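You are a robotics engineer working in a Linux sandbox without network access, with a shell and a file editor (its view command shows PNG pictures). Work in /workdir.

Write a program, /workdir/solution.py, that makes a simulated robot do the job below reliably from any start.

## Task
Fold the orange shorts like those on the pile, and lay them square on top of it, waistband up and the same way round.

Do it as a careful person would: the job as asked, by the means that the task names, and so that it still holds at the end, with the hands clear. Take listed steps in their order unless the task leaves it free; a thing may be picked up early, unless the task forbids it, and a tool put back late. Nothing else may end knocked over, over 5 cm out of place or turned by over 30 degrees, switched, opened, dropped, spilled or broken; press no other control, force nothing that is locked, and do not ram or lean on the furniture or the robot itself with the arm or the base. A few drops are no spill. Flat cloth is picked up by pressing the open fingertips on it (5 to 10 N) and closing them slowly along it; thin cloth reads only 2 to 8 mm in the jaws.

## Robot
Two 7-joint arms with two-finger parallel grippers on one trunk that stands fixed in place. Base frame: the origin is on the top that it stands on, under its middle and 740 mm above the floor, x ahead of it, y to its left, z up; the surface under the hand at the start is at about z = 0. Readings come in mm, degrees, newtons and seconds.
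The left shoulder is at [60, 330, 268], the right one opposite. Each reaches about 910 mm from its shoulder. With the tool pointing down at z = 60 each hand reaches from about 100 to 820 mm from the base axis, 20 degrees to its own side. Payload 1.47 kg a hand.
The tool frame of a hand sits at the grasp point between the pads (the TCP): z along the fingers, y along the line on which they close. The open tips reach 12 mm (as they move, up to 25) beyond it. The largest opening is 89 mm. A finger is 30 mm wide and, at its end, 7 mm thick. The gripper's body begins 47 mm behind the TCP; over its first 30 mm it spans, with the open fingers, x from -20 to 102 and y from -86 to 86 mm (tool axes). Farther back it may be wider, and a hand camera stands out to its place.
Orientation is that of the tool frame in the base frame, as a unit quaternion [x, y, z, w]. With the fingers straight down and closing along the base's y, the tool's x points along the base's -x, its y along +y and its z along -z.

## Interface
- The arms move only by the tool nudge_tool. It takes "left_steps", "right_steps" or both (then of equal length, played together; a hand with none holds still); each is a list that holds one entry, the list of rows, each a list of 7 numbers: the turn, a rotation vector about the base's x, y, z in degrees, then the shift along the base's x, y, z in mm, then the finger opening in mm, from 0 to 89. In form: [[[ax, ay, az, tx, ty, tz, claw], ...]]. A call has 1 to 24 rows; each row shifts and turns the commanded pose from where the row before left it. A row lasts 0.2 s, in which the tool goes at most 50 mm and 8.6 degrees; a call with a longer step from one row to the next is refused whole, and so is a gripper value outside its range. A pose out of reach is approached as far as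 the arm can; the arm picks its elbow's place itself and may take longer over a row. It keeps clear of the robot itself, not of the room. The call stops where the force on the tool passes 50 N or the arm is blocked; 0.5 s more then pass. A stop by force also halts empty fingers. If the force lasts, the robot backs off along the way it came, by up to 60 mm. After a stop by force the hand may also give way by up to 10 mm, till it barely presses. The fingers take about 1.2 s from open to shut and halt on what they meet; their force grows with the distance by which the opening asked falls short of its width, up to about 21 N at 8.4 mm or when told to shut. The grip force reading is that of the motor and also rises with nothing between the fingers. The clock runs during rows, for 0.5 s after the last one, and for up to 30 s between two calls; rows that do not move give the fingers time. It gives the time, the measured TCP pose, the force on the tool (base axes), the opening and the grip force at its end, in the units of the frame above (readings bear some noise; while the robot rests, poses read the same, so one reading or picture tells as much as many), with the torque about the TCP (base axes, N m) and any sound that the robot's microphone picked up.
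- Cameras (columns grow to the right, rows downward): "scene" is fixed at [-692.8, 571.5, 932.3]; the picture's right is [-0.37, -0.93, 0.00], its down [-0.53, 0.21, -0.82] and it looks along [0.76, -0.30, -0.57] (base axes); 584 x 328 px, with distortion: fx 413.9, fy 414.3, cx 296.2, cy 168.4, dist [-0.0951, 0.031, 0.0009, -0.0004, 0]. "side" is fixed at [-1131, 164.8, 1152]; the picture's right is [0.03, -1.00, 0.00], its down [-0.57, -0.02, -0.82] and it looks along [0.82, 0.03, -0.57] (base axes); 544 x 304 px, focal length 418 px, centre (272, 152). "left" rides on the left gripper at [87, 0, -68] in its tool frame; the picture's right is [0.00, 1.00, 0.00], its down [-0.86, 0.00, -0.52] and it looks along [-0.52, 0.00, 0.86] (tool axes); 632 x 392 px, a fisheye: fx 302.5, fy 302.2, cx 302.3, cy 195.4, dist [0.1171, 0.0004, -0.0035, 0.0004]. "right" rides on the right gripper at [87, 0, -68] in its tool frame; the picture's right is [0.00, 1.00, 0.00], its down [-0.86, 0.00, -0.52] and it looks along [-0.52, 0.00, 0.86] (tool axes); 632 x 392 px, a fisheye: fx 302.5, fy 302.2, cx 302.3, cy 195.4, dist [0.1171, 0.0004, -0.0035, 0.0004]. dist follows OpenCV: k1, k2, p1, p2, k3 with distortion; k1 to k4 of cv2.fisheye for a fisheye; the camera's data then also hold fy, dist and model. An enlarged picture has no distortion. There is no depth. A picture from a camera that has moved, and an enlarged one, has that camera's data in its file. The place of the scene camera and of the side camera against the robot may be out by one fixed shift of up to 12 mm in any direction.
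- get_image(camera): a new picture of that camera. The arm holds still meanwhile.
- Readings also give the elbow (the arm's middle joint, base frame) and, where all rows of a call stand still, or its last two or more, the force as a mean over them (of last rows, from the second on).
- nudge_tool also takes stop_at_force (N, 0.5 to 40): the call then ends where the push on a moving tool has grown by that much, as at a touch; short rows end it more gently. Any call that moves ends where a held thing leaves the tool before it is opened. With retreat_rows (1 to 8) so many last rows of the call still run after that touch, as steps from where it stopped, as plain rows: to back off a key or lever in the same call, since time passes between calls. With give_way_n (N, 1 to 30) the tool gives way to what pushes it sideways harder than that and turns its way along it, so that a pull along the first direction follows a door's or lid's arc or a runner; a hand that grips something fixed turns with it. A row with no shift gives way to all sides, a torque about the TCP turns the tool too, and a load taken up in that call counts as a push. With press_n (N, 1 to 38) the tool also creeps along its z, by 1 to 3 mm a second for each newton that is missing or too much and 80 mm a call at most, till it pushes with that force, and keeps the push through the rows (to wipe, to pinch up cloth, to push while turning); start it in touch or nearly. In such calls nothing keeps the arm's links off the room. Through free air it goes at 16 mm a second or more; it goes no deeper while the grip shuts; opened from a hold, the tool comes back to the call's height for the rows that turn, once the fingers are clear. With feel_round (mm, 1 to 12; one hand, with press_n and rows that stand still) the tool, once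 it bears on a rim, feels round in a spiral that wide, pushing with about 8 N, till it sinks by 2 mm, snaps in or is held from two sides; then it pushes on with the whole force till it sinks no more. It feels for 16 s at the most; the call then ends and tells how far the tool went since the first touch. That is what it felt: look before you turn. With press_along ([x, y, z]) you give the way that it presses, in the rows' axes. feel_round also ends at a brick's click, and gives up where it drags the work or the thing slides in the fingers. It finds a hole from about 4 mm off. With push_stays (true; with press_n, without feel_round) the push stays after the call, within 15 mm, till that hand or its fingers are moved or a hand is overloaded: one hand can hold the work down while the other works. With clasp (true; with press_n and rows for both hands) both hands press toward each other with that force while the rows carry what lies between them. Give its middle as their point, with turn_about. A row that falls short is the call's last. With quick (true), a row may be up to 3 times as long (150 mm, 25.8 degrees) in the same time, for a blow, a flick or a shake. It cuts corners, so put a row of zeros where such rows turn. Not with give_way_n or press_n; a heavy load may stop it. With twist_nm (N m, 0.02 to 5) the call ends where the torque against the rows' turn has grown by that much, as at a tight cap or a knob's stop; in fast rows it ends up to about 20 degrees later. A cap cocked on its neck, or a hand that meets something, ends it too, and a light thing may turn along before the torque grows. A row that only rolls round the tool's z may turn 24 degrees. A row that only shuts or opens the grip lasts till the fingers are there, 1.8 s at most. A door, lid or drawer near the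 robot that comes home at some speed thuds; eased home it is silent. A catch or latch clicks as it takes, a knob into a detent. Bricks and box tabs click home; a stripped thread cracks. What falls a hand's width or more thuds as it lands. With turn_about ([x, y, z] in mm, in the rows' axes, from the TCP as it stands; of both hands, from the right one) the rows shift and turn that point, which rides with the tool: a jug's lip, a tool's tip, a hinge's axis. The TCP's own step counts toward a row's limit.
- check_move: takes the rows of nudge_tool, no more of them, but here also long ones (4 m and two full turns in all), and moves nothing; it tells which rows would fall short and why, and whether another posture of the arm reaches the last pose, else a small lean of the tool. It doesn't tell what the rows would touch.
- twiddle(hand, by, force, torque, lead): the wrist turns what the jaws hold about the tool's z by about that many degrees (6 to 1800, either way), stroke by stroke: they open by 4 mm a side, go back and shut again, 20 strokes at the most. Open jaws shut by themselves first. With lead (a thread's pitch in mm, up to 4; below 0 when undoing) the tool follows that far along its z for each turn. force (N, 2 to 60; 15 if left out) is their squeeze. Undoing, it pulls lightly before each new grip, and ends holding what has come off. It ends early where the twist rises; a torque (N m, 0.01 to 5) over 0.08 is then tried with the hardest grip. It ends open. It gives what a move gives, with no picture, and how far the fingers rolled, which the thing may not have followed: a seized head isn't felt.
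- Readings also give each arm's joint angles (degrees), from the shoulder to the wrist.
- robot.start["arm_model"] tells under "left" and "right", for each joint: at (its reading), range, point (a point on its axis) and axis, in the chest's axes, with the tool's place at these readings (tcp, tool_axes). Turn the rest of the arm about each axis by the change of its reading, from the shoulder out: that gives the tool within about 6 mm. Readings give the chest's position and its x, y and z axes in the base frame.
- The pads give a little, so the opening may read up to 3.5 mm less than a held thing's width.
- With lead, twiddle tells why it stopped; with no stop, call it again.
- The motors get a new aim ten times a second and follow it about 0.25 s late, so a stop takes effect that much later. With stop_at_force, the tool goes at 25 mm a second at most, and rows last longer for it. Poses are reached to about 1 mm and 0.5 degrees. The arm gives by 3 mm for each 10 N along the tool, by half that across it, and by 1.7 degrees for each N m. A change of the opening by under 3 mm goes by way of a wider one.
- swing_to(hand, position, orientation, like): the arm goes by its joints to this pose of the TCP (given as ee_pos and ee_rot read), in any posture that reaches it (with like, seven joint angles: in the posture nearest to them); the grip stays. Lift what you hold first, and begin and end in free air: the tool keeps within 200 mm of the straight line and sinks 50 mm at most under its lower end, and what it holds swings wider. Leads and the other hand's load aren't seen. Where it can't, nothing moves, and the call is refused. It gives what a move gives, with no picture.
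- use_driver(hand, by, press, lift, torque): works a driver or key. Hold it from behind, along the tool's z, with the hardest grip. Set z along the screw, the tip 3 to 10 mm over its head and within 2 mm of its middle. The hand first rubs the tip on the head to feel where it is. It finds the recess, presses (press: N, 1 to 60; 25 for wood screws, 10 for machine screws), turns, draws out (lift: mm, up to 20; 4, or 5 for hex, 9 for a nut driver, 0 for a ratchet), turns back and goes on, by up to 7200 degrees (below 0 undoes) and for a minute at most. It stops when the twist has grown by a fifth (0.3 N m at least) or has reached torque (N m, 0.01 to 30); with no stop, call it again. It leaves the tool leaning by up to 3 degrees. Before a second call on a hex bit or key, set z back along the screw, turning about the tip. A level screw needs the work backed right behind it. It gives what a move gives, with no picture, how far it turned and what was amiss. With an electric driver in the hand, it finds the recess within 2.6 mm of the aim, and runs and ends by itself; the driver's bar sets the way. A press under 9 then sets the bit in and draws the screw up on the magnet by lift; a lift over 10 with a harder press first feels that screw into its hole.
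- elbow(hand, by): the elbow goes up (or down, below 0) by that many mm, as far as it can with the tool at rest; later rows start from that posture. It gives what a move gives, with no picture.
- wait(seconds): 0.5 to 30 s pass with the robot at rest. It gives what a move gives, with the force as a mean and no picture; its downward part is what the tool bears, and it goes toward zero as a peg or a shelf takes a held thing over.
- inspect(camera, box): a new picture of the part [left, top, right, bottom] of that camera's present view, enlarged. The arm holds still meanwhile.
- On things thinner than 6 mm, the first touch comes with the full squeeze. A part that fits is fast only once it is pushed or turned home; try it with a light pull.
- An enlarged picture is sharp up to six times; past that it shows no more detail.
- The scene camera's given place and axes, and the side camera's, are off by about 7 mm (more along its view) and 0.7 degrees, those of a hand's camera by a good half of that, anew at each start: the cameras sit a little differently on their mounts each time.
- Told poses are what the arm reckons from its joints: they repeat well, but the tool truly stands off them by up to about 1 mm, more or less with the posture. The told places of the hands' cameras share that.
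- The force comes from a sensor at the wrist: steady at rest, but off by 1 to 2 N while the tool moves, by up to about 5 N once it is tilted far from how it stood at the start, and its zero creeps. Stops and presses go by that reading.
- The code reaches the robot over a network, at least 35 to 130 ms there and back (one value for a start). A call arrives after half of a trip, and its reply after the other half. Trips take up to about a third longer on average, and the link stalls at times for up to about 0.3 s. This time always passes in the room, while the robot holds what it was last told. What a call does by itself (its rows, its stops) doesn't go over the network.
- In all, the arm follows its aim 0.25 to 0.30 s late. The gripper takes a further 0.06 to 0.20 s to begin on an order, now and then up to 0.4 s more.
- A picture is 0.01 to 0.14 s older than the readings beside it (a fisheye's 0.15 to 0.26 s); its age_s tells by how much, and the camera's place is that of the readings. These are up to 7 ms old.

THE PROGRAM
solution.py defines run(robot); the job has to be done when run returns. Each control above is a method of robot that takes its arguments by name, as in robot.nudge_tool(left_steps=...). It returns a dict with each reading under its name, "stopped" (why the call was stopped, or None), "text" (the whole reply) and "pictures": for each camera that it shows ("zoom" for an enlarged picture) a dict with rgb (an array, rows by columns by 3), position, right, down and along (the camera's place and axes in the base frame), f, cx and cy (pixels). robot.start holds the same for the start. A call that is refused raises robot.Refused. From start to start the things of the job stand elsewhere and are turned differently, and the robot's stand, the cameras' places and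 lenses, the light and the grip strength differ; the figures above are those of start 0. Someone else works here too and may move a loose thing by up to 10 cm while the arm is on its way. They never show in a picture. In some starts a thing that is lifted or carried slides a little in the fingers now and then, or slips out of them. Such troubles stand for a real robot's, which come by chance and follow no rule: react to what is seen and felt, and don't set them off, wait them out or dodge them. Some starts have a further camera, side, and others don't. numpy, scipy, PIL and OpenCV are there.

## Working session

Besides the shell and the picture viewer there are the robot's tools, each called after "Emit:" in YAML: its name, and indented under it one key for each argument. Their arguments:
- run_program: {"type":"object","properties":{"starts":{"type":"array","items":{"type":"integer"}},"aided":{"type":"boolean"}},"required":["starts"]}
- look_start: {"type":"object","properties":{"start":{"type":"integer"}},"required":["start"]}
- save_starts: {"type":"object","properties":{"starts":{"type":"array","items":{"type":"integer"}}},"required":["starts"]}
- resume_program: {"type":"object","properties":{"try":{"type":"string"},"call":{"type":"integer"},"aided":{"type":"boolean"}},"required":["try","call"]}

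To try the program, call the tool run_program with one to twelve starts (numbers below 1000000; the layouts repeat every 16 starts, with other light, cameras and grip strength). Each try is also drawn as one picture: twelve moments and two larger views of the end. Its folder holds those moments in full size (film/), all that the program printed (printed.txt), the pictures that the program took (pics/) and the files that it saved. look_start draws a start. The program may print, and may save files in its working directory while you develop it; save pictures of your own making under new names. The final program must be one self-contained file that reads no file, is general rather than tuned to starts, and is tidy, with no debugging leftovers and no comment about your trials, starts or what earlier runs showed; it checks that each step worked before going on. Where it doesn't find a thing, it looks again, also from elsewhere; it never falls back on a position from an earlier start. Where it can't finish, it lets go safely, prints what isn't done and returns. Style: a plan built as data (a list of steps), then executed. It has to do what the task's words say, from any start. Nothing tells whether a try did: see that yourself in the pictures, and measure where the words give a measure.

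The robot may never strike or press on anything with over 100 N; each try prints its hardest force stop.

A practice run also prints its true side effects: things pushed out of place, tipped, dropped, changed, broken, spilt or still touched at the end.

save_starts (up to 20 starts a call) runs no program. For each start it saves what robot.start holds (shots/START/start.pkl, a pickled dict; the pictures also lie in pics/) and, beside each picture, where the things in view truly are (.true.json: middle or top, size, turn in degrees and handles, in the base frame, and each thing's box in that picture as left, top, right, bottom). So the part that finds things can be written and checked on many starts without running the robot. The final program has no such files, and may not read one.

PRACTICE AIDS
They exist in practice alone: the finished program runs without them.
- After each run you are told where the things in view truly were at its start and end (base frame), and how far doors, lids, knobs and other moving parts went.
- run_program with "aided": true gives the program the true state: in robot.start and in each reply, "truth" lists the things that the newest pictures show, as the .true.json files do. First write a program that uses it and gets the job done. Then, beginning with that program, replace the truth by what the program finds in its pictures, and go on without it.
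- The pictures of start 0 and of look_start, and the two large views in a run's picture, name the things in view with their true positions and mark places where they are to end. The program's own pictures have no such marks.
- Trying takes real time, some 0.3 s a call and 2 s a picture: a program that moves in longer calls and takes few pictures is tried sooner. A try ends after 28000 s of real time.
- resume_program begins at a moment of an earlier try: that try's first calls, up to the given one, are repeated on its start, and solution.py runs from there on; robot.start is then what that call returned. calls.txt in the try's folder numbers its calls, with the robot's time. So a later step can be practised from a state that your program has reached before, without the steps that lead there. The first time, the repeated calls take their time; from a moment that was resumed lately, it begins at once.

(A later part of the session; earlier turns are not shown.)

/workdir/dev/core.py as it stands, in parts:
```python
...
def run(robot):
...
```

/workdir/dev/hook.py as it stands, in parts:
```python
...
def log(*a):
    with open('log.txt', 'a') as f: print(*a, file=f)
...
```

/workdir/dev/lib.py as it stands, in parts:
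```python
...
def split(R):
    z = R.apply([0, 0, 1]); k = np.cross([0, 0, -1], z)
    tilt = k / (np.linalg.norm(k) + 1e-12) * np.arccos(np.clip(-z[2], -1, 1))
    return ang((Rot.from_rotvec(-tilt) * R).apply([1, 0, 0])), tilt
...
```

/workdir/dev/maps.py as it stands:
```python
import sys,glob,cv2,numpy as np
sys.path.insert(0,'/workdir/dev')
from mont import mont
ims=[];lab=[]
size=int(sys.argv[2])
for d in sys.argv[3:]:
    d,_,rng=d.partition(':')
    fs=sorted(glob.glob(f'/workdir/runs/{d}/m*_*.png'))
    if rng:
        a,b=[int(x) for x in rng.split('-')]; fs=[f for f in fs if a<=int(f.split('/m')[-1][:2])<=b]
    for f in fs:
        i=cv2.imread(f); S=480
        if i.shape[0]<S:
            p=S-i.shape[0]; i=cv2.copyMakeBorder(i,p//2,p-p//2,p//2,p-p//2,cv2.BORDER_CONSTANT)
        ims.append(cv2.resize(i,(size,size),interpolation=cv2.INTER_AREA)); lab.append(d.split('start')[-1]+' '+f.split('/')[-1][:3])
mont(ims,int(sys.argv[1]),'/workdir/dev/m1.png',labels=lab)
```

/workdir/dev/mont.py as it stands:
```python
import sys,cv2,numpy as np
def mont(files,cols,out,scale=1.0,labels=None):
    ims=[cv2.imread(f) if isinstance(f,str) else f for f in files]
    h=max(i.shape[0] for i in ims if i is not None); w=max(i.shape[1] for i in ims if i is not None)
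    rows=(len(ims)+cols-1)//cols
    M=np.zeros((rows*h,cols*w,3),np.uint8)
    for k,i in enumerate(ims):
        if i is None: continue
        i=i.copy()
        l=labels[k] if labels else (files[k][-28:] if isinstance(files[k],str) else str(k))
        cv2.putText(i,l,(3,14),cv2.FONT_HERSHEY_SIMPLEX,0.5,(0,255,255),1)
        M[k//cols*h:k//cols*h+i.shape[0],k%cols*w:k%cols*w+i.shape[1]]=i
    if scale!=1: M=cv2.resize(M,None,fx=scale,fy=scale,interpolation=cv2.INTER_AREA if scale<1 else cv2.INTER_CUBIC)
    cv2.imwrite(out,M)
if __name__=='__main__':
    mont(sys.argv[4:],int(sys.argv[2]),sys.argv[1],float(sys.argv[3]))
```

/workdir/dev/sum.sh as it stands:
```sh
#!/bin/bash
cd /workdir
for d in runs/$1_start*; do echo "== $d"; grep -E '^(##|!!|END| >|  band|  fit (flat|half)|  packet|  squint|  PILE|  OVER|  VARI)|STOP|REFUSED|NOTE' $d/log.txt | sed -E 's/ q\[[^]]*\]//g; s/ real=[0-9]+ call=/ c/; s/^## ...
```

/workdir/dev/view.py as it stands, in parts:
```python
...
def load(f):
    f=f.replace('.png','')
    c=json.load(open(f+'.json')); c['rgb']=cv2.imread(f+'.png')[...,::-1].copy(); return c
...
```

Emit:
run_program:
  starts: [16,17,18,19,20,21,22,25,26,27,28,29]
  aided: true

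```text
start 16: the program ran to its end; ended at 211 s after 110 calls; force stops 0; side effects: none; picture: runs/019_start16/film.png
truly, at the start (base frame, mm): orange shorts middle [103.0, 160.0, 27.0], its own corners (two of the hem, then the upper outer ends) [[103.0, 207.0, 2.0], [101.0, 107.0, 1.0], [94.0, 103.0, 32.0], [47.0, 115.0, 2.0]], the middle of its top edge [113.0, 78.0, 28.0], 27% lying open; blue plug middle [499.0, 581.0, 7.0], turned -90.0 degrees; blue t-shirt middle [340.0, 260.0, 29.0], its own corners (two of the hem, then the upper outer ends) [[442.0, 212.0, 2.0], [343.0, 324.0, 1.0], [343.0, 303.0, 20.0], [376.0, 181.0, 1.0]], the middle of its top edge [272.0, 283.0, 5.0], 21% lying open
truly, at the end (base frame, mm): orange shorts middle [114.0, -498.0, 57.0], its own corners (two of the hem, then the upper outer ends) [[149.0, -595.0, 57.0], [175.0, -592.0, 52.0], [217.0, -537.0, 51.0], [223.0, -523.0, 73.0]], the middle of its top edge [225.0, -412.0, 52.0], 30% lying open; blue t-shirt middle [339.0, 260.0, 28.0], its own corners (two of the hem, then the upper outer ends) [[442.0, 212.0, 2.0], [343.0, 324.0, 1.0], [343.0, 303.0, 20.0], [376.0, 181.0, 1.0]], the middle of its top edge [272.0, 283.0, 5.0], 21% lying open; folded orange shorts middle [121.0, -509.0, 38.0], turned -89.0 degrees; folded orange shorts middle [113.0, -520.0, 22.0], turned -88.0 degrees; blue t-shirt middle [326.0, -627.0, 28.0], its own corners (two of the hem, then the upper outer ends) [[348.0, -545.0, 2.0], [425.0, -710.0, 9.0], [302.0, -684.0, 1.0], [309.0, -600.0, 1.0]], the middle of its top edge [306.0, -692.0, 3.0], 20% lying open; folded orange shorts middle [117.0, -513.0, 7.0], turned -90.0 degrees
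The shorts lie folded on the pile.

start 17: the program ran to its end; ended at 268 s after 133 calls; force stops 0; side effects: none; picture: runs/019_start17/film.png
truly, at the start (base frame, mm): orange shorts middle [101.0, 160.0, 33.0], its own corners (two of the hem, then the upper outer ends) [[142.0, 154.0, 1.0], [124.0, 235.0, 2.0], [73.0, 198.0, 1.0], [75.0, 157.0, 1.0]], the middle of its top edge [1.0, 145.0, 6.0], 25% lying open; blue t-shirt middle [340.0, 261.0, 29.0], its own corners (two of the hem, then the upper outer ends) [[442.0, 213.0, 2.0], [343.0, 324.0, 1.0], [343.0, 303.0, 20.0], [376.0, 181.0, 1.0]], the middle of its top edge [272.0, 283.0, 5.0], 21% lying open; blue plug middle [499.0, 581.0, 7.0], turned -90.0 degrees
truly, at the end (base frame, mm): orange shorts middle [85.0, -520.0, 57.0], its own corners (two of the hem, then the upper outer ends) [[152.0, -614.0, 44.0], [118.0, -612.0, 47.0], [175.0, -528.0, 73.0], [177.0, -562.0, 51.0]], the middle of its top edge [198.0, -456.0, 47.0], 31% lying open; blue t-shirt middle [340.0, 261.0, 29.0], its own corners (two of the hem, then the upper outer ends) [[442.0, 213.0, 2.0], [343.0, 324.0, 1.0], [343.0, 303.0, 20.0], [376.0, 181.0, 1.0]], the middle of its top edge [272.0, 283.0, 5.0], 21% lying open; blue t-shirt middle [326.0, -627.0, 28.0], its own corners (two of the hem, then the upper outer ends) [[348.0, -545.0, 2.0], [426.0, -710.0, 9.0], [303.0, -684.0, 1.0], [309.0, -600.0, 1.0]], the middle of its top edge [306.0, -692.0, 3.0], 20% lying open; folded orange shorts middle [96.0, -529.0, 38.0], turned -94.0 degrees
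The shorts lie folded on the pile.

start 18: the program ran to its end; ended at 227 s after 113 calls; force stops 0; side effects: none; picture: runs/019_start18/film.png
truly, at the start (base frame, mm): orange shorts middle [101.0, 160.0, 33.0], its own corners (two of the hem, then the upper outer ends) [[142.0, 154.0, 1.0], [124.0, 235.0, 2.0], [73.0, 198.0, 1.0], [75.0, 157.0, 1.0]], the middle of its top edge [1.0, 145.0, 6.0], 25% lying open; blue t-shirt middle [340.0, 260.0, 29.0], its own corners (two of the hem, then the upper outer ends) [[442.0, 212.0, 2.0], [343.0, 324.0, 1.0], [343.0, 303.0, 20.0], [376.0, 181.0, 1.0]], the middle of its top edge [272.0, 283.0, 5.0], 21% lying open; blue plug middle [499.0, 581.0, 7.0], turned -90.0 degrees
truly, at the end (base frame, mm): orange shorts middle [89.0, -532.0, 59.0], its own corners (two of the hem, then the upper outer ends) [[155.0, -621.0, 46.0], [124.0, -617.0, 51.0], [184.0, -577.0, 63.0], [180.0, -578.0, 49.0]], the middle of its top edge [201.0, -467.0, 54.0], 30% lying open; blue t-shirt middle [340.0, 261.0, 28.0], its own corners (two of the hem, then the upper outer ends) [[442.0, 213.0, 2.0], [343.0, 324.0, 1.0], [343.0, 303.0, 20.0], [376.0, 181.0, 1.0]], the middle of its top edge [272.0, 283.0, 5.0], 21% lying open; blue t-shirt middle [326.0, -627.0, 28.0], its own corners (two of the hem, then the upper outer ends) [[348.0, -545.0, 2.0], [425.0, -710.0, 9.0], [302.0, -684.0, 1.0], [309.0, -600.0, 1.0]], the middle of its top edge [306.0, -692.0, 3.0], 20% lying open; folded orange shorts middle [103.0, -543.0, 38.0], turned -96.0 degrees
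The shorts lie folded on the pile.

start 19: the program ran to its end; ended at 343 s after 161 calls; force stops 0; side effects: crew shorts is still touched; picture: runs/019_start19/film.png
truly, at the start (base frame, mm): orange shorts middle [101.0, 160.0, 33.0], its own corners (two of the hem, then the upper outer ends) [[142.0, 154.0, 1.0], [124.0, 235.0, 2.0], [73.0, 198.0, 1.0], [75.0, 157.0, 1.0]], the middle of its top edge [1.0, 145.0, 6.0], 25% lying open; blue plug middle [499.0, 581.0, 7.0], turned -90.0 degrees; blue t-shirt middle [340.0, 261.0, 29.0], its own corners (two of the hem, then the upper outer ends) [[442.0, 213.0, 2.0], [343.0, 324.0, 1.0], [343.0, 303.0, 20.0], [376.0, 181.0, 1.0]], the middle of its top edge [272.0, 283.0, 5.0], 21% lying open
truly, at the end (base frame, mm): orange shorts middle [406.0, -66.0, 255.0], its own corners (two of the hem, then the upper outer ends) [[465.0, -234.0, 106.0], [477.0, 97.0, 110.0], [382.0, 48.0, 405.0], [382.0, -178.0, 401.0]], the middle of its top edge [365.0, -67.0, 402.0], 19% lying open
lay them flat: the shorts would not lie flat

start 20: the program ran to its end; ended at 64 s after 40 calls; force stops 0; side effects: none; picture: runs/019_start20/film.png
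truly, at the start (base frame, mm): orange shorts middle [45.0, 150.0, 33.0], its own corners (two of the hem, then the upper outer ends) [[4.0, 156.0, 1.0], [22.0, 75.0, 2.0], [73.0, 112.0, 1.0], [71.0, 153.0, 1.0]], the middle of its top edge [145.0, 165.0, 6.0], 25% lying open; blue plug middle [449.0, 581.0, 7.0], turned -90.0 degrees; blue t-shirt middle [290.0, 260.0, 29.0], its own corners (two of the hem, then the upper outer ends) [[392.0, 212.0, 2.0], [293.0, 324.0, 1.0], [293.0, 303.0, 20.0], [326.0, 181.0, 1.0]], the middle of its top edge [222.0, 283.0, 5.0], 21% lying open
truly, at the end (base frame, mm): orange shorts middle [45.0, 150.0, 33.0], its own corners (two of the hem, then the upper outer ends) [[4.0, 156.0, 1.0], [22.0, 75.0, 2.0], [73.0, 112.0, 1.0], [71.0, 153.0, 1.0]], the middle of its top edge [145.0, 165.0, 6.0], 25% lying open; blue t-shirt middle [290.0, 260.0, 29.0], its own corners (two of the hem, then the upper outer ends) [[392.0, 212.0, 2.0], [293.0, 324.0, 1.0], [293.0, 303.0, 20.0], [326.0, 181.0, 1.0]], the middle of its top edge [222.0, 283.0, 5.0], 21% lying open; blue plug middle [449.0, 581.0, 7.0], turned -90.0 degrees
open the shorts out: a hand did not get to its place
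open the shorts out: a hand did not get to its place
Not done: open the shorts out; lay them flat; fold leg on leg; fold the legs up; measure the pile; lay them on the pile; check the pile; take the hands away

start 21: the program ran to its end; ended at 246 s after 132 calls; force stops 0; side effects: none; picture: runs/019_start21/film.png
truly, at the start (base frame, mm): orange shorts middle [101.0, 160.0, 33.0], its own corners (two of the hem, then the upper outer ends) [[142.0, 154.0, 1.0], [124.0, 235.0, 2.0], [73.0, 198.0, 1.0], [75.0, 157.0, 1.0]], the middle of its top edge [1.0, 145.0, 6.0], 25% lying open; blue t-shirt middle [340.0, 261.0, 29.0], its own corners (two of the hem, then the upper outer ends) [[442.0, 213.0, 2.0], [343.0, 324.0, 1.0], [343.0, 303.0, 20.0], [376.0, 181.0, 1.0]], the middle of its top edge [272.0, 283.0, 5.0], 21% lying open; blue plug middle [499.0, 581.0, 7.0], turned -90.0 degrees
truly, at the end (base frame, mm): orange shorts middle [78.0, -509.0, 58.0], its own corners (two of the hem, then the upper outer ends) [[142.0, -604.0, 48.0], [92.0, -575.0, 52.0], [190.0, -542.0, 65.0], [172.0, -568.0, 50.0]], the middle of its top edge [198.0, -460.0, 46.0], 31% lying open; folded orange shorts middle [97.0, -519.0, 38.0], turned -92.0 degrees; blue t-shirt middle [326.0, -627.0, 28.0], its own corners (two of the hem, then the upper outer ends) [[348.0, -545.0, 2.0], [426.0, -710.0, 9.0], [303.0, -684.0, 1.0], [309.0, -600.0, 1.0]], the middle of its top edge [306.0, -692.0, 3.0], 20% lying open; folded orange shorts middle [88.0, -528.0, 22.0], turned -91.0 degrees
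check the pile: the shorts stick out from the pile
while letting go: a hand did not get to its place
find the shorts and the pile: the pile and the shorts are not both to be seen
Not done: find the shorts and the pile; feel the pile's height; check the camera; open the shorts out; lay them flat; fold leg on leg; fold the legs up; measure the pile; lay them on the pile; check the pile; take the hands away

start 22: the program ran to its end; ended at 340 s after 160 calls; force stops 0; side effects: crew shorts is still touched; picture: runs/019_start22/film.png
truly, at the start (base frame, mm): orange shorts middle [95.0, 150.0, 33.0], its own corners (two of the hem, then the upper outer ends) [[54.0, 156.0, 1.0], [72.0, 75.0, 2.0], [123.0, 112.0, 1.0], [121.0, 153.0, 1.0]], the middle of its top edge [195.0, 165.0, 6.0], 25% lying open; blue t-shirt middle [340.0, 260.0, 29.0], its own corners (two of the hem, then the upper outer ends) [[442.0, 212.0, 2.0], [343.0, 324.0, 1.0], [343.0, 303.0, 20.0], [376.0, 181.0, 1.0]], the middle of its top edge [272.0, 283.0, 5.0], 21% lying open; blue plug middle [499.0, 581.0, 7.0], turned -90.0 degrees; blue t-shirt middle [326.0, -627.0, 28.0], its own corners (two of the hem, then the upper outer ends) [[348.0, -545.0, 2.0], [425.0, -710.0, 9.0], [302.0, -684.0, 1.0], [309.0, -600.0, 1.0]], the middle of its top edge [306.0, -692.0, 3.0], 20% lying open
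truly, at the end (base frame, mm): orange shorts middle [393.0, -66.0, 251.0], its own corners (two of the hem, then the upper outer ends) [[425.0, -235.0, 93.0], [443.0, 82.0, 91.0], [383.0, 54.0, 391.0], [383.0, -188.0, 394.0]], the middle of its top edge [366.0, -65.0, 388.0], 14% lying open

start 25: the program ran to its end; ended at 52 s after 34 calls; force stops 0; side effects: none; picture: runs/019_start25/film.png
truly, at the start (base frame, mm): orange shorts middle [51.0, 160.0, 33.0], its own corners (two of the hem, then the upper outer ends) [[92.0, 154.0, 1.0], [74.0, 235.0, 2.0], [23.0, 198.0, 1.0], [25.0, 157.0, 1.0]], the middle of its top edge [-49.0, 145.0, 6.0], 25% lying open; blue plug middle [449.0, 581.0, 7.0], turned -90.0 degrees; blue t-shirt middle [290.0, 261.0, 29.0], its own corners (two of the hem, then the upper outer ends) [[392.0, 213.0, 2.0], [293.0, 324.0, 1.0], [293.0, 303.0, 20.0], [326.0, 181.0, 1.0]], the middle of its top edge [222.0, 283.0, 5.0], 21% lying open
truly, at the end (base frame, mm): orange shorts middle [51.0, 160.0, 33.0], its own corners (two of the hem, then the upper outer ends) [[92.0, 154.0, 1.0], [74.0, 235.0, 2.0], [23.0, 198.0, 1.0], [25.0, 157.0, 1.0]], the middle of its top edge [-49.0, 145.0, 6.0], 25% lying open; blue t-shirt middle [290.0, 261.0, 29.0], its own corners (two of the hem, then the upper outer ends) [[392.0, 213.0, 2.0], [293.0, 324.0, 1.0], [293.0, 303.0, 20.0], [326.0, 181.0, 1.0]], the middle of its top edge [222.0, 283.0, 5.0], 21% lying open; blue plug middle [449.0, 581.0, 7.0], turned -90.0 degrees
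open the shorts out: a hand did not get to its place
open the shorts out: a hand did not get to its place
Not done: open the shorts out; lay them flat; fold leg on leg; fold the legs up; measure the pile; lay them on the pile; check the pile; take the hands away

start 26: the program ran to its end; ended at 129 s after 67 calls; force stops 0; side effects: none; picture: runs/019_start26/film.png
truly, at the start (base frame, mm): orange shorts middle [51.0, 160.0, 33.0], its own corners (two of the hem, then the upper outer ends) [[92.0, 154.0, 1.0], [74.0, 235.0, 2.0], [23.0, 198.0, 1.0], [25.0, 157.0, 1.0]], the middle of its top edge [-49.0, 145.0, 6.0], 25% lying open; blue plug middle [449.0, 581.0, 7.0], turned -90.0 degrees; blue t-shirt middle [290.0, 261.0, 29.0], its own corners (two of the hem, then the upper outer ends) [[392.0, 213.0, 2.0], [293.0, 324.0, 1.0], [293.0, 303.0, 20.0], [326.0, 181.0, 1.0]], the middle of its top edge [222.0, 283.0, 5.0], 21% lying open
truly, at the end (base frame, mm): orange shorts middle [292.0, 157.0, 29.0], its own corners (two of the hem, then the upper outer ends) [[317.0, 193.0, 29.0], [398.0, 140.0, 1.0], [190.0, 166.0, 2.0], [136.0, 205.0, 8.0]], the middle of its top edge [219.0, 217.0, 31.0], 33% lying open; blue t-shirt middle [289.0, 260.0, 23.0], its own corners (two of the hem, then the upper outer ends) [[392.0, 213.0, 2.0], [293.0, 324.0, 1.0], [292.0, 303.0, 20.0], [326.0, 181.0, 1.0]], the middle of its top edge [221.0, 284.0, 5.0], 21% lying open; blue plug middle [449.0, 581.0, 7.0], turned -90.0 degrees
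open the shorts out: the cloth slipped out of the fingers
open the shorts out: the cloth slipped out of the fingers
Not done: open the shorts out; lay them flat; fold leg on leg; fold the legs up; measure the pile; lay them on the pile; check the pile; take the hands away

start 27: the program ran to its end; ended at 64 s after 38 calls; force stops 0; side effects: none; picture: runs/019_start27/film.png
truly, at the start (base frame, mm): orange shorts middle [51.0, 160.0, 33.0], its own corners (two of the hem, then the upper outer ends) [[92.0, 154.0, 1.0], [74.0, 235.0, 2.0], [23.0, 198.0, 1.0], [25.0, 157.0, 1.0]], the middle of its top edge [-49.0, 145.0, 6.0], 25% lying open; blue plug middle [449.0, 581.0, 7.0], turned -90.0 degrees; blue t-shirt middle [290.0, 260.0, 29.0], its own corners (two of the hem, then the upper outer ends) [[392.0, 212.0, 2.0], [293.0, 324.0, 1.0], [293.0, 303.0, 20.0], [326.0, 181.0, 1.0]], the middle of its top edge [222.0, 283.0, 5.0], 21% lying open
truly, at the end (base frame, mm): orange shorts middle [51.0, 160.0, 33.0], its own corners (two of the hem, then the upper outer ends) [[92.0, 154.0, 1.0], [74.0, 235.0, 2.0], [23.0, 198.0, 1.0], [25.0, 157.0, 1.0]], the middle of its top edge [-49.0, 145.0, 6.0], 25% lying open; blue t-shirt middle [290.0, 260.0, 29.0], its own corners (two of the hem, then the upper outer ends) [[392.0, 212.0, 2.0], [293.0, 324.0, 1.0], [293.0, 303.0, 20.0], [326.0, 181.0, 1.0]], the middle of its top edge [222.0, 283.0, 5.0], 21% lying open; blue plug middle [449.0, 581.0, 7.0], turned -90.0 degrees
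open the shorts out: a hand did not get to its place
open the shorts out: a hand did not get to its place
Not done: open the shorts out; lay them flat; fold leg on leg; fold the legs up; measure the pile; lay them on the pile; check the pile; take the hands away

start 28: the program ran to its end; ended at 342 s after 156 calls; force stops 0; side effects: crew shorts is still touched; picture: runs/019_start28/film.png
truly, at the start (base frame, mm): orange shorts middle [101.0, 160.0, 33.0], its own corners (two of the hem, then the upper outer ends) [[142.0, 154.0, 1.0], [124.0, 235.0, 2.0], [73.0, 198.0, 1.0], [75.0, 157.0, 1.0]], the middle of its top edge [1.0, 145.0, 6.0], 25% lying open; blue t-shirt middle [340.0, 261.0, 29.0], its own corners (two of the hem, then the upper outer ends) [[442.0, 213.0, 2.0], [343.0, 324.0, 1.0], [343.0, 303.0, 20.0], [376.0, 181.0, 1.0]], the middle of its top edge [272.0, 283.0, 5.0], 21% lying open; blue plug middle [499.0, 581.0, 7.0], turned -90.0 degrees
truly, at the end (base frame, mm): orange shorts middle [335.0, -65.0, 259.0], its own corners (two of the hem, then the upper outer ends) [[326.0, 120.0, 415.0], [331.0, -245.0, 414.0], [338.0, -185.0, 105.0], [329.0, 42.0, 114.0]], the middle of its top edge [350.0, -63.0, 101.0], 19% lying open; blue t-shirt middle [340.0, 261.0, 29.0], its own corners (two of the hem, then the upper outer ends) [[442.0, 213.0, 2.0], [343.0, 324.0, 1.0], [343.0, 303.0, 20.0], [376.0, 181.0, 1.0]], the middle of its top edge [272.0, 283.0, 5.0], 21% lying open

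start 29: the program ran to its end; ended at 295 s after 137 calls; force stops 0; side effects: none; picture: runs/019_start29/film.png
truly, at the start (base frame, mm): orange shorts middle [101.0, 160.0, 33.0], its own corners (two of the hem, then the upper outer ends) [[142.0, 154.0, 1.0], [124.0, 235.0, 2.0], [73.0, 198.0, 1.0], [75.0, 157.0, 1.0]], the middle of its top edge [1.0, 145.0, 6.0], 25% lying open; blue t-shirt middle [340.0, 261.0, 29.0], its own corners (two of the hem, then the upper outer ends) [[442.0, 213.0, 2.0], [343.0, 324.0, 1.0], [343.0, 303.0, 20.0], [376.0, 181.0, 1.0]], the middle of its top edge [272.0, 283.0, 5.0], 21% lying open; blue plug middle [499.0, 581.0, 7.0], turned -90.0 degrees
truly, at the end (base frame, mm): orange shorts middle [85.0, -524.0, 58.0], its own corners (two of the hem, then the upper outer ends) [[154.0, -618.0, 43.0], [119.0, -596.0, 47.0], [186.0, -563.0, 71.0], [174.0, -543.0, 48.0]], the middle of its top edge [192.0, -442.0, 59.0], 31% lying open; blue t-shirt middle [340.0, 261.0, 28.0], its own corners (two of the hem, then the upper outer ends) [[442.0, 213.0, 2.0], [343.0, 324.0, 1.0], [343.0, 303.0, 20.0], [376.0, 181.0, 1.0]], the middle of its top edge [272.0, 283.0, 5.0], 21% lying open; blue t-shirt middle [326.0, -627.0, 28.0], its own corners (two of the hem, then the upper outer ends) [[348.0, -545.0, 2.0], [426.0, -710.0, 9.0], [303.0, -684.0, 1.0], [309.0, -600.0, 1.0]], the middle of its top edge [306.0, -692.0, 3.0], 20% lying open; folded orange shorts middle [94.0, -535.0, 38.0], turned -90.0 degrees
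open the shorts out: the cloth slipped out of the fingers
The shorts lie folded on the pile.
```

```bash
cd /workdir; cat > dev/s2.sh <<'EOF'
#!/bin/bash
cd /workdir; dev/sum.sh $1 70 | grep -v '^##find' | sed -E 's/\| [0-9]+ (nudge|swing)[^|]*//g; s/\| REFUSED[^|]*/|REF/g; s/##([a-z]+ [a-z]+)[a-z ]* t/#\1 t/g' | tr '\n' ' ' | sed 's/== runs\//\n/g'; echo
EOF
chmod +x dev/s2.sh; dev/s2.sh 019; grep -h -B6 -m1 'did not get' runs/019_start{20,25,27}/log.txt | cut -c1-420; grep -A12 OVERHANG runs/019_start21/log.txt | cut -c1-420; sed -n '/## open/,$p' runs/019_start26/log.txt | cut -c1-200 | head -50
```

```text
019_start16 #open the t34 c18|b-|P|b-|D|b-|S|b259+|#lay them t114 c59|W|b259+|flat0.955g10 #fold leg t141 c74|flat0.955g10|#fold the t156 c81|half0.922g12 #measure the t178 c92|#lay them t180 c95| packet [255, -69] -0.3 [170, 207]|#check the t205 c106| OVERHANG [14, -1, -2, -5]|#take the t208 c109|END real=1253| 
019_start17 #open the t34 c18|b-|P|b-|D|b-|S|b207+|#lay them t122 c62|W|b207+|flat0.889g25|b228+|W|b228+|flat0.949g18 #fold leg t189 c96|flat0.949g18|#fold the t210 c103|half0.944g16 #measure the t232 c114|#lay them t234 c117| packet [251, -62] -4.7 [176, 209]|#check the t261 c129| OVERHANG [3, -2, 7, -2]|#take the t264 c132|END real=1604| 
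019_start18 #open the t34 c18|b-|P|b-|D|b174-|S|b243+|#lay them t121 c59|W|b243+|flat0.957g12 #fold leg t154 c76|flat0.957g12|#fold the t171 c83|half0.925g17 #measure the t192 c94|#lay them t194 c97| packet [256, -50] -10.9 [182, 209]|#check the t221 c109| OVERHANG [0, -1, 13, -4]|#take the t224 c112|END real=1521| 
019_start19 #open the t34 c18|b-|P|b-|D|b239+|#lay them t90 c47|W|b239+|flat0.604g136|!! Trouble('the shorts would not lie flat')|R #open the t141 c68|b207-|P|b-|D|b-|S|b-|S|b200+|#lay them t263 c123|W|b200+|flat0.870g27|S|W|b245+|END real=2085| 
019_start20 #open the t41 c23|b-|P|!! Trouble('a hand did not get to its place')|R #open the t56 c32|b-|P|!! Trouble('a hand did not get to its place')|R|END real=127| 
019_start21 #open the t34 c18|b-|P|b-|D|b-|S|b242+|#lay them t115 c59|W|b242+|flat0.956g18 #fold leg t145 c76|flat0.956g18|#fold the t161 c83|half0.931g14 #measure the t182 c94|#lay them t185 c97| packet [250, -71] -3.9 [181, 197]|#check the t213 c108|!! Trouble('the shorts stick out from the pile')| OVERHANG [7, -1, 14, -4]|R|P|REF|#find the t227 c117|!! Trouble('the pile and the shorts are not both to be seen')|R|END real=1417| 
019_start22 #open the t36 c18|b-|P|b-|D|b-|S|b-|S|b-|P|b-|D|b-|S|b-|S|b237+|#lay them t282 c136|W|b237+|flat0.915g18|b242+|W|b242+|END real=2072| 
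019_start25 #open the t35 c18|b-|P|!! Trouble('a hand did not get to its place')|R #open the t46 c26|b-|P|!! Trouble('a hand did not get to its place')|R|END real=104| 
019_start26 #open the t33 c18|b-|P|b-|D|!! Trouble('the cloth slipped out of the fingers')|R #open the t82 c41|b-|P|b-|D|!! Trouble('the cloth slipped out of the fingers')|R|END real=925| 
019_start27 #open the t39 c21|b-|P|!! Trouble('a hand did not get to its place')|R #open the t55 c30|b-|P|!! Trouble('a hand did not get to its place')|R|END real=124| 
019_start28 #open the t35 c18|b-|P|b-|D|b-|S|b-|S|b-|P|b-|D|b-|S|b-|S|b232+|#lay them t282 c131|W|b232+|flat0.927g14|b-|S|END real=2075| 
019_start29 #open the t36 c18|b-|P|!! Trouble('the cloth slipped out of the fingers')|R #open the t58 c28|b-|P|b-|D|b176-|S|b-|S|b247+|#lay them t180 c83|W|b247+|flat0.967g10 #fold leg t216 c100|flat0.967g10|#fold the t234 c107|half0.941g12 #measure the t258 c118|#lay them t260 c121| packet [234, -55] -7.0 [172, 211]|#check the t288 c133| OVERHANG [2, 1, 4, -5]|#take the t291 c136|END real=1719| 
 seen m05 [40, 152] area 27 T[[4,156,1],[22,75,2],[73,112,1],[71,153,1]] n[145,165,6] open 0.25 top 110.0
  band None False
 > pluck
   28 swing t=51 r[93,96,225] F[0,0,0] w45.1 q[83,-8,2,126,0,62,-1] 
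   29 nudge t=53 r[92,95,199] F[0,0,0] w44.4 q[83,-6,3,129,0,58,0]  NOTE right hand out of reach, approached as far as the arm can: row 1 (row 1: the arm would meet the other arm; short by 4.0 mm and 0.0 degrees)
   30 nudge t=54 r[92,95,199] F[0,0,0] w44.4 q[83,-6,3,129,0,58,0]  NOTE right hand out of reach, approached as far as the arm can: row 1 (row 1: the arm would meet the other arm; short by 34.0 mm and 0.0 degrees)
!!  Trouble('a hand did not get to its place')
--
 seen m04 [55, 156] area 26 T[[92,154,1],[74,235,2],[23,198,1],[25,157,1]] n[-49,145,6] open 0.25 top 110.0
  band None False
 > pluck
   22 swing t=41 r[100,117,225] F[0,0,0] w45.2 q[81,-4,3,122,0,62,0] 
   23 nudge t=43 r[100,117,221] F[0,0,0] w43.9 q[81,-4,4,122,0,61,0]  NOTE right hand out of reach, approached as far as the arm can: row 1 (row 1: the arm would meet the other arm; short by 26.0 mm and 0.0 degrees)
   24 nudge t=44 r[100,117,221] F[0,0,0] w43.9 q[81,-4,4,122,0,61,0]  NOTE right hand out of reach, approached as far as the arm can: row 1 (row 1: the arm would meet the other arm; short by 32.0 mm and 0.0 degrees)
!!  Trouble('a hand did not get to its place')
--
 seen m05 [51, 156] area 29 T[[92,154,1],[74,235,2],[23,198,1],[25,157,1]] n[-49,145,6] open 0.25 top 110.0
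  band None False
 > pluck
   26 swing t=50 r[105,123,225] F[0,0,0] w44.7 q[86,-2,-2,120,0,62,0] 
   27 nudge t=51 r[105,123,219] F[0,0,0] w44.1 q[86,-2,-2,121,0,61,0]  NOTE right hand out of reach, approached as far as the arm can: row 1 (row 1: the arm would meet the other arm; short by 24.0 mm and 0.0 degrees)
   28 nudge t=52 r[105,123,219] F[0,0,0] w44.1 q[86,-2,-2,121,0,61,0]  NOTE right hand out of reach, approached as far as the arm can: row 1 (row 1: the arm would meet the other arm; short by 32.0 mm and 0.0 degrees)
!!  Trouble('a hand did not get to its place')
  OVERHANG [7, -1, 14, -4]
 > recover
   112 nudge t=218 l[341,330,345] F[0,1,0] w44.7 q[0,-38,0,131,0,87,0] 
   113 nudge t=219 r[178,-493,335] F[0,0,0] w45.2 q[-41,-44,3,135,-13,102,132] 
 > pluck
   114 swing t=222 r[340,-330,345] F[0,0,0] w45.2 q[0,-39,0,131,0,88,0] 
   REFUSED swing_to it found no way there; nothing moved {'hand': 'left', 'position': [63.73866036551817, -507.84654940932114, 225.0], 'like': [89.7443349997632, -20.0, 0.0, 120.0, 0.0, 80.0, 0.0], 'orientation': [-0.7086826444990443, 0.7055273980405306, 4.339429660985181e-17, 4.320109348605482e-17]}
   116 nudge t=226 l[155,-229,265] F[0,0,-1] w44.7 q[39,26,52,87,-21,77,34]  NOTE left hand out of reach, approached as far as the arm can: row 16 (row 16: the arm would meet the other arm; short by 25.0 mm and 3.0 degrees)
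   117 nudge t=227 l[156,-229,265] F[0,0,0] w44.7 q[39,26,52,87,-21,77,34]  NOTE left hand out of reach, approached as far as the arm can: row 1 (row 1: the arm would meet the other arm; short by 37.0 mm and 4.0 degrees)
## find the shorts and the pile t=227 real=1384 call=117
   118 swing t=230 l[340,329,345] F[0,0,0] w44.7 q[0,-38,0,131,0,87,0] 
   119 nudge t=232 l[340,330,345] F[0,0,0] w44.7 q[0,-38,0,131,0,87,0] r[340,-330,345] F[0,0,0] w45.2 q[0,-39,0,131,0,88,0] 
   120 swing t=234 r[326,-64,527] F[0,0,0] w45.2 q[32,-22,16,92,-9,95,46] 
## open the shorts out t=33 real=66 call=18
   19 swing t=38 r[60,132,428] F[0,0,0] w44.5 q[87,-18,3,109,0,69,1] 
 seen m04 [58, 152] area 26 T[[92,154,1],[74,235,2],[23,198,1],[25,157,1]] n[-49,145,6] open 0.25 top 110.0
  band None False
 > pluck
   22 swing t=40 r[117,134,225] F[0,0,0] w44.5 q[81,0,2,118,0,63,0] 
   23 nudge t=42 r[115,136,33] F[-2,-1,8] w43.9 q[81,19,2,129,0,32,0] 
   24 nudge t=45 r[98,138,38] F[2,1,8] w8.8 q[83,18,2,130,-2,32,4] 
   25 nudge t=46 r[98,137,40] F[1,1,3] w8.8 q[83,18,2,130,-1,32,3] 
   26 nudge t=51 r[322,52,492] F[0,0,-1] w7.5 q[64,-18,-6,100,-2,73,37] 
   27 nudge t=53 r[323,50,492] F[0,0,-1] w7.3 q[64,-18,-7,100,-3,73,37] 
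   28 nudge t=57 r[481,-359,40] F[-2,2,8] w7.5 q[45,17,-47,138,25,32,-42] 
   29 nudge t=60 r[483,-365,187] F[0,0,0] w31.7 q[55,-11,-57,130,-12,56,-15] 
   30 swing t=63 r[328,-66,528] F[0,1,-1] w31.7 q[32,-21,16,92,-9,95,46] 
   32 swing t=64 r[378,-275,528] F[0,1,-1] w31.7 q[13,-35,0,104,-4,92,12] 
 seen m05 [449, -273] area 35 T[[481,-316,1],[462,-131,7],[372,-169,6],[436,-240,1]] n[380,-227,1] open 0.31 top 56.0
  band None False
 > draw_out
   35 swing t=66 r[457,-137,227] F[0,0,0] w31.7 q[14,-2,14,119,-4,67,42] 
   36 nudge t=68 r[456,-136,32] F[-1,0,0] w51.5 q[12,17,15,132,-14,36,51] 
   37 nudge t=76 r[451,-159,27] F[0,1,6] w7.5 q[10,16,14,135,-14,33,49] 
   38 nudge t=76 r[450,-160,28] F[0,0,0] w7.5 q[10,15,14,135,-14,34,49] 
   39 nudge t=79 r[370,-33,422] F[-2,2,2] w0.0 q[17,-24,19,113,14,72,31] STOP stopped in row 13 (right hand): the held thing left the tool; the commanded pose is now the measured one
!!  Trouble('the cloth slipped out of the fingers')
 > recover
   40 nudge t=80 l[340,330,344] F[1,0,0] w44.7 q[0,-39,0,131,0,87,0] 
   41 nudge t=82 r[373,-37,418] F[0,0,0] w45.2 q[17,-24,18,113,14,72,31] 
## open the shorts out t=82 real=558 call=41
   42 swing t=83 r[377,-274,428] F[-1,1,-1] w45.2 q[13,-44,0,127,-4,77,13] 
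   44 swing t=85 r[347,-68,428] F[0,1,-1] w45.2 q[38,-27,10,114,-10,79,48] 
 seen m06 [421, -76] area 41 T[[493,-115,1],[412,64,31],[335,28,4],[402,-107,1]] n[340,-72,1] open 0.35 top 57.0
  band None False
 > pluck
   47 swing t=87 r[400,-66,225] F[0,0,0] w45.2 q[40,-7,-2,125,0,62,0] 
   48 nudge t=89 r[401,-65,33] F[-1,-1,7] w44.5 q[39,14,-1,137,0,29,0] 
   49 nudge t=92 r[391,-50,35] F[2,-2,9] w9.6 q[41,13,0,137,0,29,3] 
   50 nudge t=93 r[390,-49,37] F[2,0,4] w8.8 q[41,13,0,137,0,29,3] 
   51 nudge t=96 r[322,51,491] F[0,1,-1] w7.3 q[39,-18,12,100,6,73,31] 
   52 nudge t=98 r[321,51,491] F[0,1,-1] w6.8 q[40,-18,12,100,6,73,32] 
   53 nudge t=102 r[482,-361,39] F[0,1,4] w7.5 q[21,12,-24,139,11,30,-32] 
   54 nudge t=104 r[483,-367,188] F[0,0,0] w31.7 q[21,-6,-26,130,-3,56,-22] 
   55 swing t=106 r[328,-65,528] F[0,1,-1] w31.7 q[31,-22,16,92,-9,95,45] 
   57 swing t=109 r[404,-274,528] F[0,1,-1] w31.7 q[8,-30,2,101,-2,90,10] 
 seen m07 [474, -269] area 28 T[[511,-192,2],[416,-193,37],[435,-224,39],[427,-164,14]] n[400,-258,8] open 0.24 top 60.0
  band None False
 > draw_out
   60 swing t=111 r[437,-167,228] F[0,0,0] w31.7 q[35,-11,-9,129,-7,63,6] 
   61 nudge t=113 r[438,-166,32] F[0,0,0] w51.5 q[33,11,-8,141,-7,28,8] 
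   62 nudge t=120 r[447,-186,30] F[-2,2,7] w7.5 q[31,12,-9,141,-8,27,5] 
   63 nudge t=121 r[446,-187,32] F[0,1,1] w7.5 q[31,11,-9,141,-8,28,5] 
```

```bash
cd /workdir; cat > dev/ends.py <<'EOF'
import glob,subprocess,re,sys
args=[]
for d in sorted(glob.glob(f'/workdir/runs/{sys.argv[1]}_start*')):
    L=open(d+'/log.txt').read()
    for m in re.finditer('OVERHANG',L):
        ks=re.findall(r'(seen|pile) m(\d+)',L[:m.start()])
        ks=[int(k) for _,k in ks]
        pick=[ks[i] for i in eval(sys.argv[4] if len(sys.argv)>4 else '(-5,-4,-2,-1)')]
        args+=[f'{d.split("/")[-1]}:{k}-{k}' for k in pick]
subprocess.run(['python3','/workdir/dev/maps.py',sys.argv[2],sys.argv[3],*args])
EOF
python3 dev/ends.py 019 4 340
```

```text
(no output)
```

View /workdir/dev/m1.png

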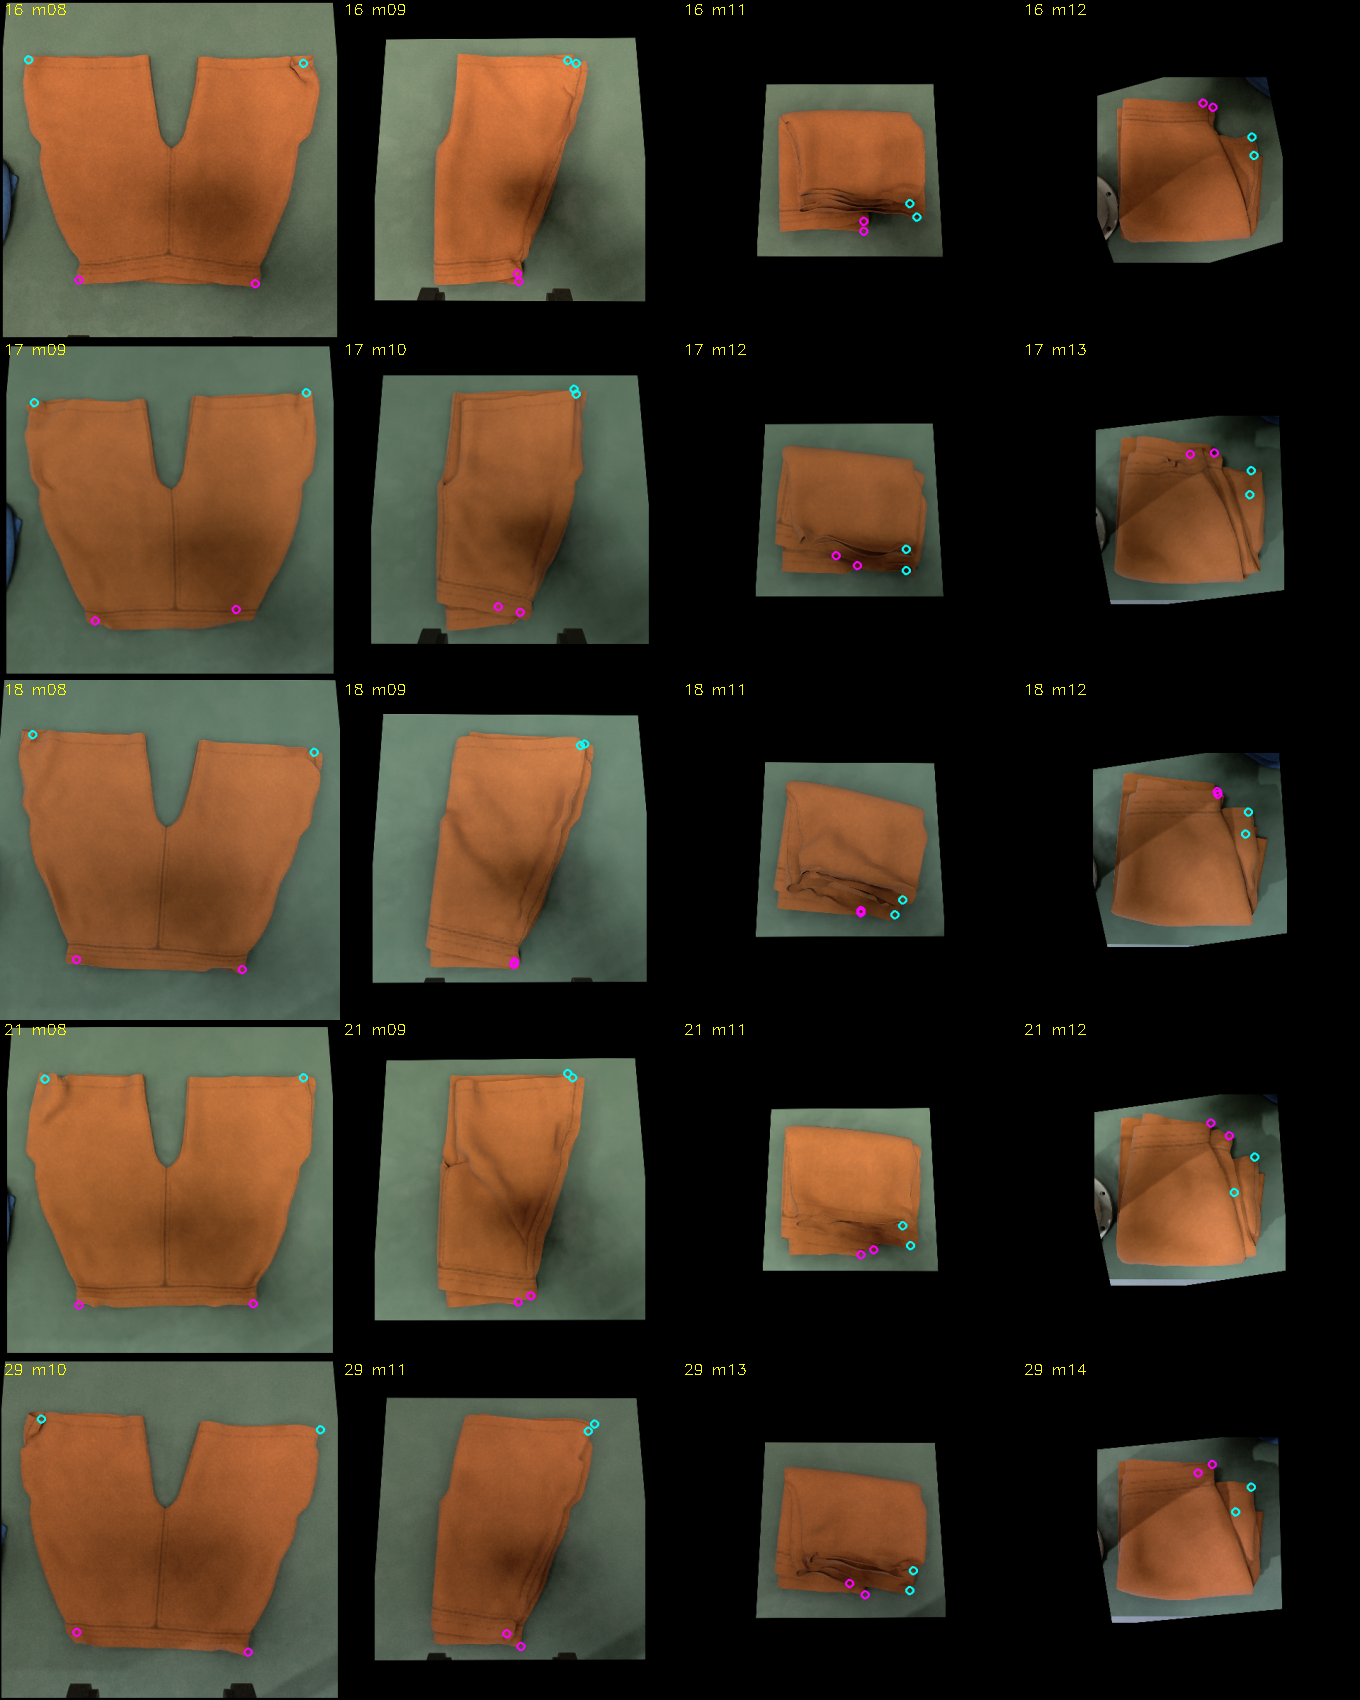

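```bash
cd /workdir; python3 - <<'EOF'
import json,glob
for f in sorted(glob.glob('shots/*/pics/*.true.json')):
    d=json.load(open(f))
    L=d if isinstance(d,list) else d.get('things',d)
    t=[x for x in L if 'folded' in x['name']]
    if t: print(f,t[0]); break
EOF
python3 dev/maps.py 7 215 019_start22:5-14 019_start28:5-14 019_start19:5-14
```

```text
(no output)
```

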